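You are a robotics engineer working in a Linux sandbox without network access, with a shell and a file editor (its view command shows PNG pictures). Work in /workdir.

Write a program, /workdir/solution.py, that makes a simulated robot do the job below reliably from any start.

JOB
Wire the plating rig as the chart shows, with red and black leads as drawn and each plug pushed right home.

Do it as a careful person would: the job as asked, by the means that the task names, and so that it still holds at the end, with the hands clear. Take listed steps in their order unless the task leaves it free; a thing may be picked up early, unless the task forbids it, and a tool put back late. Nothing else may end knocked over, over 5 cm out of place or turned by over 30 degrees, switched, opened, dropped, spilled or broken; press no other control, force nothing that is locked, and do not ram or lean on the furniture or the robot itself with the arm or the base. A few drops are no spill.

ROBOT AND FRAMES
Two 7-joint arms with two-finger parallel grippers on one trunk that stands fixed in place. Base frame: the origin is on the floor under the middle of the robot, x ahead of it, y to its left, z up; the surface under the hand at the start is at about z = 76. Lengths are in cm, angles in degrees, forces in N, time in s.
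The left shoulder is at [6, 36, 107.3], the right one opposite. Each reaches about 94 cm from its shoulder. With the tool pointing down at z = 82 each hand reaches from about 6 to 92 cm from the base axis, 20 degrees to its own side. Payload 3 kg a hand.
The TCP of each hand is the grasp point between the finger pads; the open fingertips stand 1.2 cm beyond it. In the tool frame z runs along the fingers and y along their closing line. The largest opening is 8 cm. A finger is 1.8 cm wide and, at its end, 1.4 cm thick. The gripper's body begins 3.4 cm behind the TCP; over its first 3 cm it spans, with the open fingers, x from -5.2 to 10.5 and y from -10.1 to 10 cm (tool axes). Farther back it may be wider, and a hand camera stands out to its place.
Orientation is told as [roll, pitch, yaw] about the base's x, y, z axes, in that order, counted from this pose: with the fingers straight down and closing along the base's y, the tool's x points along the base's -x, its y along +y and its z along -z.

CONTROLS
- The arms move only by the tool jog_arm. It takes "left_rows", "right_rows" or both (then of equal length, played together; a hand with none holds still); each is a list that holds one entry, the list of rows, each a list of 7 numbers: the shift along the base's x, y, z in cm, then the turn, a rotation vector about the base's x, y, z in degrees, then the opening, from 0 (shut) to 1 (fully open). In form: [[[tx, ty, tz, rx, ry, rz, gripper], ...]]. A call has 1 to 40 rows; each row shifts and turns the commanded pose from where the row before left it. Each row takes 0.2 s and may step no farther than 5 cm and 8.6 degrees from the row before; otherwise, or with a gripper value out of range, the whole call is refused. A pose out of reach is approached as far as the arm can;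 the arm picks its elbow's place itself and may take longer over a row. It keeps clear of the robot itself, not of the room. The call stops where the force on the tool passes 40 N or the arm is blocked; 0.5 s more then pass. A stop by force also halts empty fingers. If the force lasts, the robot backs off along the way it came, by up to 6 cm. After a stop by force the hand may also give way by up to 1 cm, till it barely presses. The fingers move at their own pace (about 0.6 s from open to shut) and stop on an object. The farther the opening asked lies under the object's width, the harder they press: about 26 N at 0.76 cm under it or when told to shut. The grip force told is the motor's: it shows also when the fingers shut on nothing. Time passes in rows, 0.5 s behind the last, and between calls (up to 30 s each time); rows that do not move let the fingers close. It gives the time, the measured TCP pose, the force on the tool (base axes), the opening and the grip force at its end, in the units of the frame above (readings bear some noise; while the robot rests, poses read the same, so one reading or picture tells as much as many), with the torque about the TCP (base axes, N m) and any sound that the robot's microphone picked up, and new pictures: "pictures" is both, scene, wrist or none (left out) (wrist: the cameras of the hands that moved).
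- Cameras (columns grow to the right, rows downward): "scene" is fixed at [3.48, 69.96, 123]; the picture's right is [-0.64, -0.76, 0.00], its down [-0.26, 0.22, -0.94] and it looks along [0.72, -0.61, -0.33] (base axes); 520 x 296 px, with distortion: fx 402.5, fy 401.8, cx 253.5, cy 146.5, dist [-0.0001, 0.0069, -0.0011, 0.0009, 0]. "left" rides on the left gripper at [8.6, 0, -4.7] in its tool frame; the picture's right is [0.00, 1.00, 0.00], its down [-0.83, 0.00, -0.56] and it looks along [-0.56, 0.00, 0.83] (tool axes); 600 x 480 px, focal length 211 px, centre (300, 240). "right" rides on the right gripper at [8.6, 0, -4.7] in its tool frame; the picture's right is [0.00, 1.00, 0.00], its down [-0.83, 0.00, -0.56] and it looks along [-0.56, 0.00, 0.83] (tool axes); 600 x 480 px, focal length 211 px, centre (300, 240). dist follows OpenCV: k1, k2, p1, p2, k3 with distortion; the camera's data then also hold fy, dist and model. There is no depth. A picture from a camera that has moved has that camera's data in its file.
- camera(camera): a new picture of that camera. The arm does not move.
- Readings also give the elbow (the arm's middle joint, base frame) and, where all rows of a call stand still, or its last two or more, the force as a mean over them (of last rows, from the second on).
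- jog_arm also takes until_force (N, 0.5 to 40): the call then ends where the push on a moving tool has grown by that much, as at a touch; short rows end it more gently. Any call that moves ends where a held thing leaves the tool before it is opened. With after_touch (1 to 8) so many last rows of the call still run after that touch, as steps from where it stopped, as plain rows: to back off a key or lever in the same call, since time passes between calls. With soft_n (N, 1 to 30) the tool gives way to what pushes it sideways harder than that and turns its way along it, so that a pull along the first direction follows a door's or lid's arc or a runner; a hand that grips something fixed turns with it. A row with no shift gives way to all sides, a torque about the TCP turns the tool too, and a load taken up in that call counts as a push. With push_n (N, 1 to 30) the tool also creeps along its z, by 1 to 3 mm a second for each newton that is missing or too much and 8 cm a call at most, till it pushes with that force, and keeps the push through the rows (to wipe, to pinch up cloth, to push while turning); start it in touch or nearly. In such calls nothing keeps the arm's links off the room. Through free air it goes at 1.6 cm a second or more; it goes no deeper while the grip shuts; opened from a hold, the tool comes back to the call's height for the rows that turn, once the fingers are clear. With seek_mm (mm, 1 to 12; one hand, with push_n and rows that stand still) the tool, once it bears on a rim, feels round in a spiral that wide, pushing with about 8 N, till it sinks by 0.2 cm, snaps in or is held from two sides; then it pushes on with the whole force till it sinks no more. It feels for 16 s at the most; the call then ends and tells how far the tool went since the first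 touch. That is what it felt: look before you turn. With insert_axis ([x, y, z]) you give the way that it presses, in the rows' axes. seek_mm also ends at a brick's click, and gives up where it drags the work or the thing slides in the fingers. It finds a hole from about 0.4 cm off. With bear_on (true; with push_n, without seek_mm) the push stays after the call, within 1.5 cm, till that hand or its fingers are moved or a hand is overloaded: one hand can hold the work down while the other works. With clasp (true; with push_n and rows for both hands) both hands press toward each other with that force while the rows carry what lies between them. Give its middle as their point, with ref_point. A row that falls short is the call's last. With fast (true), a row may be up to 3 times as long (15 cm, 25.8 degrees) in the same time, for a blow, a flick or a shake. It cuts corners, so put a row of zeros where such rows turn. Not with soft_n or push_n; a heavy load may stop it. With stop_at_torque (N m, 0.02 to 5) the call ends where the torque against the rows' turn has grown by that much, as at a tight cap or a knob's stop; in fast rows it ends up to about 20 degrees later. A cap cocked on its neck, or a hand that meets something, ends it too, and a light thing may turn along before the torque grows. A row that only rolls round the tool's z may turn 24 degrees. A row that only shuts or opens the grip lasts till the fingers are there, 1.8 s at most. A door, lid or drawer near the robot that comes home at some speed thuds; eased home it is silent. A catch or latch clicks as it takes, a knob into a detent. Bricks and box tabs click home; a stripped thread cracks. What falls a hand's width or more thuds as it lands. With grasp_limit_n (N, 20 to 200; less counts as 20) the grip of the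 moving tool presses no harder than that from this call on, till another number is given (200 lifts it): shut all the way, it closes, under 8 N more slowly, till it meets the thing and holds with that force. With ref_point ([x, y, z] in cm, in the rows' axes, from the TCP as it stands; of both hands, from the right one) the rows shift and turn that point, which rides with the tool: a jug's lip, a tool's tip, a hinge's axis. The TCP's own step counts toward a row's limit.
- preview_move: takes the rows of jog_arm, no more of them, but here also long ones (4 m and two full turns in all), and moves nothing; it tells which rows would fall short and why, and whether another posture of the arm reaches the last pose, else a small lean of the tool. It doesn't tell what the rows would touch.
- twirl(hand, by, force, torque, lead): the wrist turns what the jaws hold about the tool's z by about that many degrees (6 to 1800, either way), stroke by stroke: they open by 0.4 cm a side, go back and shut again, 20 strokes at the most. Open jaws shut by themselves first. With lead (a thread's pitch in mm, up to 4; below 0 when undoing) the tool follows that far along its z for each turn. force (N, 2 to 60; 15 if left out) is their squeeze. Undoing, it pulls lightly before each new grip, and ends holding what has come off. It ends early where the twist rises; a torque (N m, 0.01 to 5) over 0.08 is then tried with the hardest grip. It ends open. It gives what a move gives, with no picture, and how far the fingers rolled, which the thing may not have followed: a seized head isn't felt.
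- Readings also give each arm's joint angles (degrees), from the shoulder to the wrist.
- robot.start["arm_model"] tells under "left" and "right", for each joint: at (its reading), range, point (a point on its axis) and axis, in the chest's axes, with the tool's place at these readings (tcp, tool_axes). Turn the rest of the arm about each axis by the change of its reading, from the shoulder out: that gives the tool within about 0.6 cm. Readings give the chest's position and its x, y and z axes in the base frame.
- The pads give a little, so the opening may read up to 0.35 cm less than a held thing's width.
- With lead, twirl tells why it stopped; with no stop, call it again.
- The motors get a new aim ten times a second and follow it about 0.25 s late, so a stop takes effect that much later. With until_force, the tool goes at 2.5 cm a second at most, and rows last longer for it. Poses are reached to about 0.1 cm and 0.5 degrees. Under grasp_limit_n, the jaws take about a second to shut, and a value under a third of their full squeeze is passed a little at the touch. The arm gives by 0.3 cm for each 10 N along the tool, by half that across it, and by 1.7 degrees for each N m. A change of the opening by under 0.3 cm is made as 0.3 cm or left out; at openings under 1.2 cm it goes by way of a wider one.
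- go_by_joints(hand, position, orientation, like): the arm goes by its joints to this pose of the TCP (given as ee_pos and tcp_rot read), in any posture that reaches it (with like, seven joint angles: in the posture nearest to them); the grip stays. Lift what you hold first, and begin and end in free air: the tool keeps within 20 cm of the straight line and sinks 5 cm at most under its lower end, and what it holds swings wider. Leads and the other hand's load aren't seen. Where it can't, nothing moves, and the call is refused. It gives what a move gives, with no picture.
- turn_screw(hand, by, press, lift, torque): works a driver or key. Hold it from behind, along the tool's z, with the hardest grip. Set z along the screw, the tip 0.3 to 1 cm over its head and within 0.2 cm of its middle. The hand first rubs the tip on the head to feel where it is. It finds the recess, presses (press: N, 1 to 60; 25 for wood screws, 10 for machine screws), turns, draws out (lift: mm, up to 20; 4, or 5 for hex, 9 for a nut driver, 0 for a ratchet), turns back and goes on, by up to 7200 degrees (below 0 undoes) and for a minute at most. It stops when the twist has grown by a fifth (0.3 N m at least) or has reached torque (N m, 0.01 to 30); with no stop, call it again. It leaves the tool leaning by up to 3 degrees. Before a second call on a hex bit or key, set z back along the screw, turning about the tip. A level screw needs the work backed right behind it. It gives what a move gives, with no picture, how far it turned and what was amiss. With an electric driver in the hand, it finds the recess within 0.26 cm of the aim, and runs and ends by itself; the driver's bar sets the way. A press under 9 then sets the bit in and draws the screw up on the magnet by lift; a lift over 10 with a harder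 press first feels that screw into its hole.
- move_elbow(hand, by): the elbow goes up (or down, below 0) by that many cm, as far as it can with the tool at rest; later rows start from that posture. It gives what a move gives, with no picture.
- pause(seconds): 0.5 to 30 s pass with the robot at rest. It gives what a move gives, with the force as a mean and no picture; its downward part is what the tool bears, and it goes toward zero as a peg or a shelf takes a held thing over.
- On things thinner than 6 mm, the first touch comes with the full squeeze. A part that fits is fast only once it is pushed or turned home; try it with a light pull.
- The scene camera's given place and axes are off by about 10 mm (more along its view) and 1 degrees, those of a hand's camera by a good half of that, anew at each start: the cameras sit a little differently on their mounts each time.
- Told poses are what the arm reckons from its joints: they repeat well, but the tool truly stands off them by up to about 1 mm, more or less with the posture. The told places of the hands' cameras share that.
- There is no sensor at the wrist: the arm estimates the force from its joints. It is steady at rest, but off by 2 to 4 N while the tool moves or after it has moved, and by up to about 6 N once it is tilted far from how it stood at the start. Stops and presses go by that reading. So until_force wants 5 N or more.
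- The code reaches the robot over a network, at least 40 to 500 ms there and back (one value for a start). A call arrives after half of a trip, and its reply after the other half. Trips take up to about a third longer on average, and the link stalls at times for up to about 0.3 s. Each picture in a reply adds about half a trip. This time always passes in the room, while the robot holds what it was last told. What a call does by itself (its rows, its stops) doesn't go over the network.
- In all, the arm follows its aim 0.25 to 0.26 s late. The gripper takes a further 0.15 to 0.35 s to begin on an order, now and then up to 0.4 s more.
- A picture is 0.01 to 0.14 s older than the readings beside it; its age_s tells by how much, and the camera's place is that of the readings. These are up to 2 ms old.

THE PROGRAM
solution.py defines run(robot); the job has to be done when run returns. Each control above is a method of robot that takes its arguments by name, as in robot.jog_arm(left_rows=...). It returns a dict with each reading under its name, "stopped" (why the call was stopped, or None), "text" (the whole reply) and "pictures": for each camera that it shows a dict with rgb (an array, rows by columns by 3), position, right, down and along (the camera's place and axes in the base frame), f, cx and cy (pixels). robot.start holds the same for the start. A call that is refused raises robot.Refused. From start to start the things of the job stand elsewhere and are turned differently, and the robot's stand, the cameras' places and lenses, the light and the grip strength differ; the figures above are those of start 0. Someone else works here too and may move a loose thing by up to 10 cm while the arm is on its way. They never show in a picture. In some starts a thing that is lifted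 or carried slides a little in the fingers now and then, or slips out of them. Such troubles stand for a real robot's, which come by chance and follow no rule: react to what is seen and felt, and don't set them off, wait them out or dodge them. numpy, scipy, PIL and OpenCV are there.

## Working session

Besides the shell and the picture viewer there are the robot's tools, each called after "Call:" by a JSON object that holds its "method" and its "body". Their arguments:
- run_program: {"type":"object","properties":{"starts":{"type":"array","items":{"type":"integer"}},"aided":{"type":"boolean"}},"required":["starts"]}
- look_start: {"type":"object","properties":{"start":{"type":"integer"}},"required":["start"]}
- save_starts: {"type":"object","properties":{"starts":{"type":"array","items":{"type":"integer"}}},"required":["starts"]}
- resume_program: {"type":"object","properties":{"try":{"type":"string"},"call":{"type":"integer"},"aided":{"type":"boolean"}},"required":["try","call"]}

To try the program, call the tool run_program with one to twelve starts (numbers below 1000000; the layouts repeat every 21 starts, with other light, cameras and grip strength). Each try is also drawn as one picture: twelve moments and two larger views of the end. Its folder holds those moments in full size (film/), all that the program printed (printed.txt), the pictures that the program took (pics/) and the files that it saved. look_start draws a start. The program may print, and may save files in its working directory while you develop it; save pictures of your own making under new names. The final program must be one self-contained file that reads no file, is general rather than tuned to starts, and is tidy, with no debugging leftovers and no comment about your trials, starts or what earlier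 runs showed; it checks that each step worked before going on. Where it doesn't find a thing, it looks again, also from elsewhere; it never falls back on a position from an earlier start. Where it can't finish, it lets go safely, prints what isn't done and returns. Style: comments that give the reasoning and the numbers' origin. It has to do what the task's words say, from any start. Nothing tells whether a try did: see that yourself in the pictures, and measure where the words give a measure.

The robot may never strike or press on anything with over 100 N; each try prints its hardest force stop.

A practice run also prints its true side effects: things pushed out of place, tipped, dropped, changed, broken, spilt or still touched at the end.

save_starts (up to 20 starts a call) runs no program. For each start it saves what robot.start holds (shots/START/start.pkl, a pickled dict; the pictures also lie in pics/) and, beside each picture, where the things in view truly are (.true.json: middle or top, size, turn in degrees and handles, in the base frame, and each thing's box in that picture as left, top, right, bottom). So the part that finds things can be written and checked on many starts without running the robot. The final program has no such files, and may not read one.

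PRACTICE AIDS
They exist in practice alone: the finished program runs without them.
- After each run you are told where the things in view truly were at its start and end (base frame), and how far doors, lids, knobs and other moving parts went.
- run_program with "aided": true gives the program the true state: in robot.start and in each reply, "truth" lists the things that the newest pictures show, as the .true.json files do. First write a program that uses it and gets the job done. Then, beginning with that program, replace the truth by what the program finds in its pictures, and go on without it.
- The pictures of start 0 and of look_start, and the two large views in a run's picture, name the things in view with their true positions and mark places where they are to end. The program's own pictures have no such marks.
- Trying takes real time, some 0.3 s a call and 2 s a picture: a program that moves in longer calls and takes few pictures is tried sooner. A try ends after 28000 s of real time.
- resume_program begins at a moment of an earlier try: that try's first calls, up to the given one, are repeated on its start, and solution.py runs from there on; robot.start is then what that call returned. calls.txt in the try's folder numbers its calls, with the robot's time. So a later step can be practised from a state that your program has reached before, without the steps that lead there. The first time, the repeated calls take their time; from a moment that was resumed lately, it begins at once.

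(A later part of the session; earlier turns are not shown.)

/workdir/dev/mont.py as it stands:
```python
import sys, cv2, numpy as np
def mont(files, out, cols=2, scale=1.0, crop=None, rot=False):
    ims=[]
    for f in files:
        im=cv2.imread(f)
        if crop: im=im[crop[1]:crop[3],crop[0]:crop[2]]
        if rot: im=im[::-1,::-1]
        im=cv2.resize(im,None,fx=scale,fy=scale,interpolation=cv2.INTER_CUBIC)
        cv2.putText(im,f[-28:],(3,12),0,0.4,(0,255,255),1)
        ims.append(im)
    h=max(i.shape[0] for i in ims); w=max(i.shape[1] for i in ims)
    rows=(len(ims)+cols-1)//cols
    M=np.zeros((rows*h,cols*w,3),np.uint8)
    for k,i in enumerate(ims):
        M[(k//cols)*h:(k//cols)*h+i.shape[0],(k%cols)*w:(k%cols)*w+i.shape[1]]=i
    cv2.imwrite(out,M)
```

View /workdir/dev/a.png

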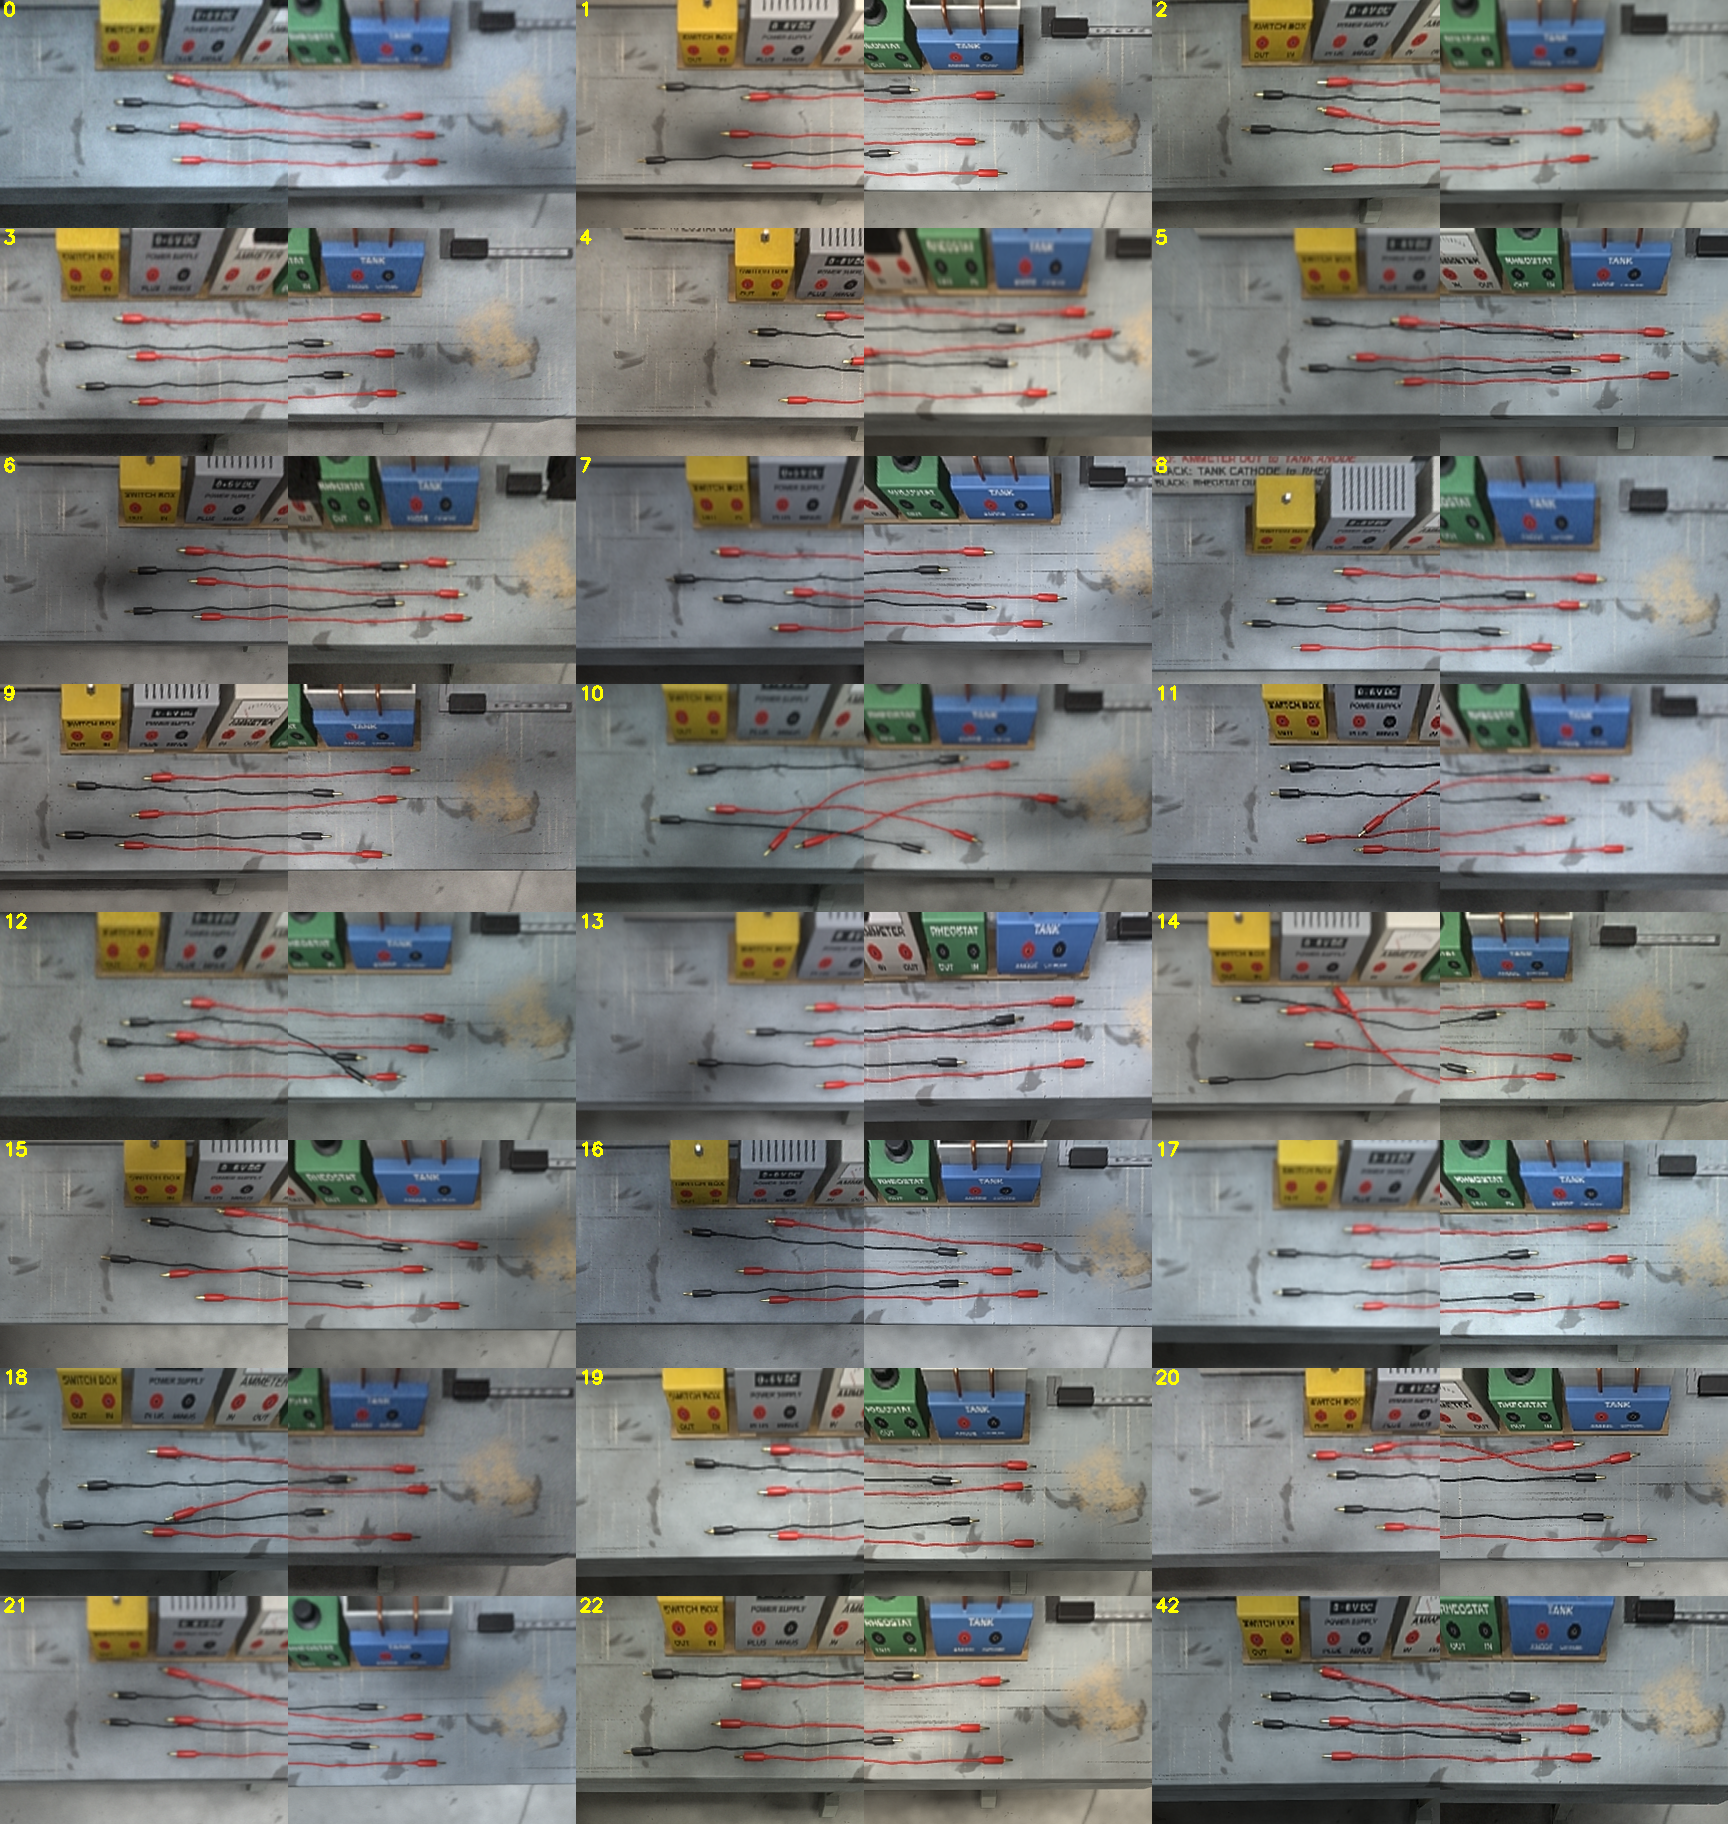

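```bash
cd /workdir; cat > dev/base.py <<'E'
import numpy as np, cv2, pickle, time
from scipy.spatial.transform import Rotation as Rot
R0=np.diag([-1.,1,-1])
def Rof(rpy): return Rot.from_euler('xyz',rpy,degrees=True).as_matrix()@R0
class Bot:
    def __init__(s,robot):
        s.r=robot; s.last=dict(robot.start); s.log=[]; s.g={h:min(1,s.last[h+'_grip_width']/8) for h in('left','right')}
    def note(s,r):
        s.last.update({k:v for k,v in r.items()}); return r
    def pose(s,h): return np.array(s.last[h+'_ee_pos'],float),Rof(s.last[h+'_tcp_rot'])
    def rows(s,h,p,R,g=None,step=3.5,turn=7.):
        p0,Ra=s.pose(h)
        if g is not None: s.g[h]=g
        d=np.array(p,float)-p0; rv=Rot.from_matrix(R@Ra.T).as_rotvec(degrees=True)
        n=int(max(1,np.ceil(np.linalg.norm(d)/step),np.ceil(np.linalg.norm(rv)/turn)))
        return [[*map(float,d/n),*map(float,rv/n),s.g[h]]]*n
    def go(s,h,p,rpy,g=None,step=3.5,turn=7.,pictures='none',**k):
        t=time.time()
        rows=s.rows(h,p,Rof(rpy),g,step,turn)
        r=s.note(s.r.jog_arm(**{h+'_rows':[rows]},pictures=pictures,**k))
        s.say(h,r,'go %s %s'%(np.round(p,2),rpy),t); return r
    def jog(s,h,rows,pictures='none',**k):
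        t=time.time(); s.g[h]=rows[-1][6]
        r=s.note(s.r.jog_arm(**{h+'_rows':[rows]},pictures=pictures,**k))
        s.say(h,r,'jog %s'%k,t); return r
    def say(s,h,r,w,t):
        print(h,w,'->',r[h+'_ee_pos'],r[h+'_tcp_rot'],'F',r[h+'_force'],'w',r[h+'_grip_width'],r[h+'_grasp_force'],'q',r[h+'_joint angles'],'t',r['clock'],'stop',r['stopped'],'rt %.1f'%(time.time()-t))
    def snap(s,h,tag=''):
        r=s.r.camera(camera=h); p=dict(r['pictures'][h]); p['hand']=h; p['tag']=tag
        if h!='scene': p['tcp'],p['R']=s.pose(h); p['w']=s.last[h+'_grip_width']
        p['truth']=r.get('truth')
        s.log.append(p); return p
    def save(s): pickle.dump(s.log,open('log.pkl','wb'))
E
cat > dev/e1.py <<'E'
def run(robot):
    b=Bot(robot)
    print(robot.start.keys())
    try:
        r=robot.camera(camera='left'); print(r.keys(), r['text'])
        b.go('right',[50,-40,110],[0,0,0])
        for p,rpy in [([66,22,100],[0,0,0]),([66,22,100],[0,25,0]),([70,22,92],[0,0,0]),([70,10,88],[0,-10,0]),([72,24,83],[0,-15,0]),([72,14,83],[0,-15,0]),([72,3,83],[0,-15,0]),
                      ([70,10,92],[0,0,-40]),([68,10,92],[0,0,40]),([64,18,84],[0,0,80]),([60,50,105],[0,0,30]),([55,40,110],[0,0,0])]:
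            r=b.go('left',p,rpy); b.snap('left')
        print(r['text'])
        for p,rpy in [([66,-15,100],[0,0,0]),([66,-15,100],[0,25,0]),([70,-15,92],[0,0,0]),([70,-5,88],[0,-10,0]),([72,-20,83],[0,-15,0]),([72,-10,83],[0,-15,0]),([72,3,83],[0,-15,0]),
                      ([70,-5,92],[0,0,40]),([68,-5,92],[0,0,-40])]:
            b.go('right',p,rpy); b.snap('right')
        b.go('right',[66,-10,95],[0,0,0],g=0); b.jog('right',[[0]*7]*4); b.snap('right')
        r=robot.preview_move(right_rows=[[[20,30,-10,0,0,0,1]]]); print(r)
        r=robot.preview_move(right_rows=[[[0,0,-5,0,0,-100,1],[0,10,0,0,0,0,1]]]); print(r)
    finally:
        b.save()
E
cat dev/base.py dev/e1.py > solution.py
```

```text
(no output)
```

Call:
{"method": "run_program", "body": {"starts": [0], "aided": true}}

```text
start 0: the program ran to its end; ended at 70 s after 49 calls; force stops 0; side effects: none; picture: runs/004_start0/film.png
truly, at the start (base frame, cm): red lead middle [62.9, -3.1, 76.3]; red plug middle [63.1, 17.1, 76.6], turned 179.0 degrees; red plug middle [62.8, -23.3, 76.6], turned 0.0 degrees; black lead middle [67.1, 8.1, 76.3]; black plug middle [68.5, 28.3, 76.6], turned 168.0 degrees; black plug middle [65.8, -12.1, 76.6], turned 4.0 degrees; red lead middle [67.9, -2.6, 76.3]; red plug middle [68.8, 17.5, 76.6], turned 177.0 degrees; red plug middle [67.3, -22.8, 76.6], turned -2.0 degrees; black lead middle [72.6, 6.7, 76.3]; black plug middle [72.9, 26.9, 76.6], turned -2.0 degrees; black plug middle [72.3, -13.4, 76.6], turned 178.0 degrees; red lead middle [71.9, -0.9, 76.6]; red plug middle [76.6, 18.7, 76.6], turned 165.0 degrees; red plug middle [70.5, -20.9, 76.6], turned 3.0 degrees
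truly, at the end (base frame, cm): red lead middle [62.9, -3.1, 76.3]; red plug middle [63.1, 17.1, 76.6], turned 179.0 degrees; red plug middle [62.8, -23.3, 76.6], turned 0.0 degrees; black lead middle [67.1, 8.1, 76.3]; black plug middle [68.5, 28.3, 76.6], turned 168.0 degrees; black plug middle [65.8, -12.1, 76.6], turned 4.0 degrees; red lead middle [67.9, -2.6, 76.3]; red plug middle [68.8, 17.5, 76.6], turned 177.0 degrees; red plug middle [67.3, -22.8, 76.6], turned -2.0 degrees; black lead middle [72.6, 6.7, 76.3]; black plug middle [72.9, 26.9, 76.6], turned -2.0 degrees; black plug middle [72.3, -13.4, 76.6], turned 178.0 degrees; red lead middle [71.9, -0.9, 76.6]; red plug middle [76.6, 18.7, 76.6], turned 165.0 degrees; red plug middle [70.5, -20.9, 76.6], turned 3.0 degrees; plating rig middle [82.8, 3.0, 81.1], turned -90.0 degrees
truly, parts that move: caliper jaw slides from 0 (shut) to 130 (open) mm: -0 at the start, -0 to -0 on the way, -0 at the end
 rig', 'centre': [82.8, 3.0, 81.1], 'size': [60.0, 8.4, 10.2], 'yaw': -90.0, 'tilt': 0, 'foot_top_z': [76.0, 86.2]}], 'pictures': {}}
{'stopped': None, 'text': 'every row is in reach', 'every row is in reach': '', 'truth': [{'name': 'red lead', 'centre': [62.9, -3.1, 76.3], 'corners': [[62.8, -20.6, 76.6], [63.1, 14.4, 76.6], [63.1, 14.4, 76.6], [62.8, -20.6, 76.6]], 'top_z': 76.6}, {'name': 'red plug', 'centre': [63.1, 17.1, 76.6], 'size': [1.3, 1.3, 5.8], 'yaw': 179.0, 'tilt': 90, 'foot_top_z': [75.9, 77.4]}, {'name': 'red plug', 'centre': [62.8, -23.3, 76.6], 'size': [1.3, 1.3, 5.8], 'yaw': 0.0, 'tilt': 90, 'foot_top_z': [75.9, 77.4]}, {'name': 'black lead', 'centre': [67.1, 8.1, 76.3], 'corners': [[68.3, 25.6, 76.6], [68.3, 25.6, 76.6], [65.9, -9.4, 76.6], [65.9, -9.4, 76.6]], 'top_z': 76.6}, {'name':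 'black plug', 'centre': [68.5, 28.3, 76.6], 'size': [1.3, 1.3, 5.8], 'yaw': 168.0, 'tilt': 90, 'foot_top_z': [76.0, 77.3]}, {'name': 'black plug', 'centre': [65.8, -12.1, 76.6], 'size': [1.3, 1.3, 5.8], 'yaw': 4.0, 'tilt': 90, 'foot_top_z': [76.0, 77.3]}, {'name': 'red lead', 'centre': [67.9, -2.6, 76.3], 'corners': [[68.7, 14.8, 76.6], [68.7, 14.8, 76.6], [67.3, -20.1, 76.6], [67.3, -20.1, 76.6]], 'top_z': 76.6}, {'name': 'red plug', 'centre': [68.8, 17.5, 76.6], 'size': [1.3, 1.3, 5.8], 'yaw': 177.0, 'tilt': 90, 'foot_top_z': [75.9, 77.4]}, {'name': 'red plug', 'centre': [67.3, -22.8, 76.6], 'size': [1.3, 1.3, 5.8], 'yaw': -2.0, 'tilt': 90, 'foot_top_z': [75.9, 77.4]}, {'name': 'black lead', 'centre': [72.6, 6.7, 76.3], 'corners': [[72.4, -10.8, 76.6], [72.8, 24.3, 76.6], [72.8, 24.3, 76.6], [72.4, -10.8, 76.6]], 'top_z': 76.6}, {'name': 'black plug', 'centre': [72.9, 26.9, 76.6], 'size': [1.3, 1.3, 5.8], 'yaw': -2.0, 'tilt': 90, 'foot_top_z': [75.9, 77.4]}, {'name': 'black plug', 'centre': [72.3, -13.4, 76.6], 'size': [1.3, 1.3, 5.8], 'yaw': 178.0, 'tilt': 90, 'foot_top_z': [75.9, 77.4]}, {'name': 'red lead', 'centre': [71.9, -0.9, 76.6], 'corners': [[75.9, 16.0, 76.6], [75.9, 16.0, 76.6], [70.3, -18.2, 76.6], [70.3, -18.2, 76.6]], 'top_z': 77.0}, {'name': 'red plug', 'centre': [76.6, 18.7, 76.6], 'size': [1.3, 1.3, 5.8], 'yaw': 165.0, 'tilt': 90, 'foot_top_z': [75.7, 77.6]}, {'name': 'red plug', 'centre': [70.5, -20.9, 76.6], 'size': [1.3, 1.3, 5.8], 'yaw': 3.0, 'tilt': 90, 'foot_top_z': [75.7, 77.6]}, {'name': 'plating rig', 'centre': [82.8, 3.0, 81.1], 'size': [60.0, 8.4, 10.2], 'yaw': -90.0, 'tilt': 0, 'foot_top_z': [76.0, 86.2]}], 'pictures': {}}
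```

```bash
cd /workdir; ls runs/004_start0 runs/004_start0/*/ | head -80; cut -c1-330 runs/004_start0/printed.txt; head -5 runs/004_start0/calls.txt
```

```text
runs/004_start0:
calls.txt
film
film.png
log.pkl
pics
printed.txt
solution.py

runs/004_start0/film/:
00_0s.png
01_5s.png
02_11s.png
03_16s.png
04_23s.png
05_30s.png
06_43s.png
07_48s.png
08_53s.png
09_59s.png
10_66s.png
11_70s.png

runs/004_start0/pics/:
000_left.json
000_left.png
000_right.json
000_right.png
000_scene.json
000_scene.png
001_left.json
001_left.png
004_left.json
004_left.png
007_left.json
007_left.png
009_left.json
009_left.png
012_left.json
012_left.png
014_left.json
014_left.png
017_left.json
017_left.png
019_left.json
019_left.png
022_left.json
022_left.png
024_left.json
024_left.png
027_left.json
027_left.png
029_left.json
029_left.png
032_left.json
032_left.png
034_right.json
034_right.png
037_right.json
037_right.png
039_right.json
039_right.png
042_right.json
042_right.png
044_right.json
044_right.png
047_right.json
047_right.png
049_right.json
049_right.png
052_right.json
052_right.png
054_right.json
054_right.png
058_right.json
058_right.png
dict_keys(['stopped', 'text', 'clock', 'left_ee_pos', 'left_tcp_rot', 'left_force', 'left_moment', 'left_grip_width', 'left_grasp_force', 'left_joint angles', 'left_elbow', 'right_ee_pos', 'right_tcp_rot', 'right_force', 'right_moment', 'right_grip_width', 'right_grasp_force', 'right_joint angles', 'right_elbow', 'chest position
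dict_keys(['stopped', 'text', 'taken', 'truth', 'pictures']) taken
right go [ 50 -40 110] [0, 0, 0] -> [50.01, -39.95, 109.97] [0.1, -0.1, 0.0] F [-0.1, 2.1, 0.3] w 8.0 0.1 q [2.4, -19.8, -7.0, 135.2, -2.5, 64.3, -3.2] t 2.8 stop None rt 0.8
left go [ 66  22 100] [0, 0, 0] -> [66.0, 21.99, 100.04] [0.0, -0.1, 0.1] F [-2.4, 2.0, 2.5] w 8.0 0.0 q [5.7, 15.7, 8.0, 108.7, -2.6, 55.7, 14.9] t 5.0 stop None rt 0.8
left go [ 66  22 100] [0, 25, 0] -> [65.99, 22.01, 99.96] [-0.1, 25.1, -0.1] F [-1.4, -0.3, 1.9] w 8.0 0.1 q [5.1, 31.9, 8.3, 81.4, 1.2, 91.4, 12.9] t 7.5 stop None rt 0.7
left go [70 22 92] [0, 0, 0] -> [69.99, 22.0, 91.95] [0.0, -0.1, -0.1] F [-1.2, 0.7, 2.0] w 8.0 0.0 q [6.5, 28.2, 6.5, 102.4, -4.0, 49.5, 14.7] t 10.3 stop None rt 0.6
left go [70 10 88] [0, -10, 0] -> [69.99, 10.06, 88.08] [0.2, -10.0, -0.2] F [-0.8, 2.4, 2.5] w 8.0 0.0 q [18.4, 34.0, 4.6, 101.9, -11.2, 35.5, 30.4] t 12.8 stop None rt 0.7
left go [72 24 83] [0, -15, 0] -> [72.06, 23.97, 82.98] [-0.3, -14.9, 0.4] F [-1.0, -0.1, 0.8] w 8.0 0.0 q [7.4, 35.9, 2.7, 110.2, -11.3, 19.6, 19.8] t 15.4 stop None rt 0.8
left go [72 14 83] [0, -15, 0] -> [71.93, 14.05, 82.9] [0.2, -15.1, 0.0] F [0.1, 3.0, 1.5] w 8.0 0.0 q [18.3, 39.1, 0.2, 104.0, -12.9, 23.2, 29.7] t 17.7 stop None rt 0.5
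left go [72  3 83] [0, -15, 0] -> [72.01, 3.01, 83.05] [0.2, -15.1, 0.0] F [-2.0, 1.7, 1.1] w 8.0 0.0 q [27.7, 45.4, -0.6, 91.4, -13.2, 30.5, 37.9] t 20.2 stop None rt 0.6
left go [70 10 92] [0, 0, -40] -> [70.01, 10.0, 91.98] [-0.2, 0.2, -40.4] F [0.9, -0.8, -2.2] w 8.0 0.0 q [10.0, 35.0, 14.6, 92.1, -10.1, 54.4, -12.5] t 23.3 stop None rt 0.9
left go [68 10 92] [0, 0, 40] -> [67.95, 9.99, 91.98] [0.0, 0.1, 40.3] F [-0.5, 1.5, 1.2] w 8.0 0.0 q [22.1, 30.8, 0.8, 97.9, -0.4, 51.4, 63.3] t 27.5 stop None rt 1.0
left go [64 18 84] [0, 0, 80] -> [63.95, 17.97, 84.04] [-0.3, 0.0, 80.0] F [0.3, 0.5, 1.8] w 8.0 0.0 q [24.3, 29.3, -7.0, 114.9, 5.7, 35.8, 93.5] t 30.4 stop None rt 0.7
left go [ 60  50 105] [0, 0, 30] -> [60.03, 49.97, 105.07] [-0.2, -0.2, 29.8] F [0.2, 0.6, 0.7] w 8.0 0.1 q [0.1, 2.9, -14.8, 118.3, 1.0, 58.8, 14.6] t 34.4 stop None rt 1.0
left go [ 55  40 110] [0, 0, 0] -> [54.97, 40.05, 109.94] [0.8, -0.1, -0.1] F [0.7, 2.8, 2.3] w 8.0 0.0 q [5.6, -11.1, -9.5, 126.7, -2.9, 64.2, -2.5] t 37.1 stop None rt 0.7
clock: 37.1
left_ee_pos: [54.97, 40.05, 109.94]
left_tcp_rot: [0.8, -0.1, -0.1]
left_force: [0.7, 2.8, 2.3]
left_moment: [-0.27, 0.06, -0.1]
left_grip_width: 8.0
left_grasp_force: 0.0
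left_joint angles: [5.6, -11.1, -9.5, 126.7, -2.9, 64.2, -2.5]
left_elbow: [7.99, 37.21, 139.89]
right_ee_pos: [49.99, -39.93, 110.02]
right_tcp_rot: [-0.1, 0.0, 0.0]
right_force: [1.9, 1.3, -2.0]
right_moment: [-0.02, 0.16, -0.02]
right_grip_width: 8.0
right_grasp_force: 0.0
right_joint angles: [2.3, -19.7, -6.8, 135.1, -2.6, 64.5, -3.0]
right_elbow: [3.11, -37.1, 139.79]
left joints allow a turn about the tool's z of: [210.0, -120.0]
chest position: [0.02, 0.02, 107.29]
chest axes: [[1.0, 0.0, -0.0001], [0.0, 1.0, -0.0002], [0.0001, 0.0002, 1.0]]
right go [ 66 -15 100] [0, 0, 0] -> [66.02, -14.96, 100.04] [-0.2, 0.1, 0.0] F [-0.9, -0.2, -0.7] w 8.0 0.1 q [14.4, 19.0, 5.4, 103.7, -2.3, 57.5, 20.8] t 40.6 stop None rt 1.0
right go [ 66 -15 100] [0, 25, 0] -> [66.05, -15.13, 100.07] [0.4, 24.6, 0.0] F [0.3, 4.1, 1.0] w 8.0 0.0 q [12.0, 35.1, 6.6, 76.2, 4.0, 92.3, 17.5] t 43.0 stop None rt 0.6
right go [ 70 -15  92] [0, 0, 0] -> [69.99, -14.95, 91.93] [-0.3, 0.4, -0.2] F [1.0, 1.2, -0.1] w 8.0 0.0 q [14.9, 31.4, 3.9, 96.9, -2.8, 52.2, 20.1] t 45.5 stop None rt 0.6
right go [70 -5 88] [0, -10, 0] -> [69.98, -4.93, 88.0] [0.2, -9.9, 0.0] F [-0.2, -0.4, 0.4] w 8.0 0.0 q [24.6, 37.2, 2.1, 96.2, -8.8, 38.0, 32.6] t 48.3 stop None rt 0.7
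right go [ 72 -20  83] [0, -15, 0] -> [71.95, -19.99, 82.98] [0.0, -15.2, 0.4] F [1.6, 0.8, 1.1] w 8.0 0.1 q [13.5, 36.7, 0.0, 108.6, -9.8, 20.1, 21.8] t 51.1 stop None rt 0.7
right go [ 72 -10  83] [0, -15, 0] -> [72.05, -10.05, 83.02] [-0.1, -15.1, -0.2] F [0.4, 0.2, -0.7] w 8.0 0.2 q [23.4, 41.1, -1.8, 99.9, -10.6, 25.5, 31.4] t 53.5 stop None rt 0.5
right go [72  3 83] [0, -15, 0] -> [72.1, 2.9, 83.01] [-0.1, -15.1, -0.2] F [0.9, -0.7, 0.8] w 8.0 0.2 q [33.3, 50.6, -2.4, 81.7, -10.7, 35.4, 40.3] t 56.0 stop None rt 0.6
right go [70 -5 92] [0, 0, 40] -> [69.92, -4.94, 92.02] [0.3, 0.1, 40.2] F [3.3, 0.7, 0.9] w 8.0 0.1 q [16.2, 38.3, 12.1, 86.0, -8.6, 56.7, -9.7] t 59.4 stop None rt 0.8
right go [68 -5 92] [0, 0, -40] -> [67.99, -4.93, 92.02] [0.0, -0.2, -40.1] F [1.2, 1.2, -0.5] w 8.0 0.0 q [28.2, 34.4, -1.8, 91.8, 1.1, 53.8, 66.1] t 63.5 stop None rt 1.0
right go [ 66 -10  95] [0, 0, 0] -> [66.02, -10.08, 94.91] [-0.1, 0.0, 0.3] F [0.8, 1.7, -0.2] w 0.0 20.5 q [19.5, 25.5, 4.3, 101.8, -2.4, 52.9, 24.6] t 66.4 stop None rt 0.6
right jog {} -> [66.03, -10.06, 94.93] [-0.1, 0.0, 0.0] F [0.9, 1.3, -0.9] w 0.0 20.4 q [19.6, 25.6, 4.2, 101.7, -2.4, 52.9, 24.8] t 68.2 stop None rt 0.6
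{'stopped': None, 'text': 'right hand would fall short: row 1 (row 1: the arm is stretched; short by 19.4 cm and 0.0 degrees; no clear posture reaches the last pose from here)', 'right hand would fall short': 'row 1 (row 1: the arm is stretched; short by 19.4 cm and 0.0 degrees; no clear posture reaches the last pose from here)'
{'stopped': None, 'text': 'every row is in reach', 'every row is in reach': '', 'truth': [{'name': 'red lead', 'centre': [62.9, -3.1, 76.3], 'corners': [[62.8, -20.6, 76.6], [63.1, 14.4, 76.6], [63.1, 14.4, 76.6], [62.8, -20.6, 76.6]], 'top_z': 76.6}, {'name': 'red plug', 'centre': [63.1, 17.1, 76.6], 'size': [1.3, 1.3, 5.8], 'y
1 0.3 s camera
2 2.8 s jog_arm
3 5.0 s jog_arm
4 5.4 s camera
5 7.5 s jog_arm
```

```bash
cd /workdir; cat >> dev/mont.py <<'E'
def montp(pics,out,cols=3,scale=1.0,crop=None,rot=True):
    ims=[]
    for k,p in enumerate(pics):
        im=p['rgb'][...,::-1] if isinstance(p,dict) else p[...,::-1]
        if crop: im=im[crop[1]:crop[3],crop[0]:crop[2]]
        if rot: im=im[::-1,::-1]
        im=cv2.resize(np.ascontiguousarray(im),None,fx=scale,fy=scale,interpolation=cv2.INTER_CUBIC)
        cv2.putText(im,'%d %s'%(k,p.get('tag','') if isinstance(p,dict) else ''),(3,14),0,0.5,(0,255,255),1)
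        ims.append(im)
    h=max(i.shape[0] for i in ims); w=max(i.shape[1] for i in ims)
    rows=(len(ims)+cols-1)//cols
    M=np.zeros((rows*h,cols*w,3),np.uint8)
    for k,i in enumerate(ims):
        M[(k//cols)*h:(k//cols)*h+i.shape[0],(k%cols)*w:(k%cols)*w+i.shape[1]]=i
    cv2.imwrite(out,M)
E
python3 -c "
import sys,pickle; sys.path.insert(0,'dev')
from mont import *
L=pickle.load(open('runs/004_start0/log.pkl','rb'))
montp(L[:12],'dev/a.png',3,1,crop=(0,0,600,425))
montp(L[12:],'dev/b.png',3,1,crop=(0,0,600,425))
"
```

```text
(no output)
```

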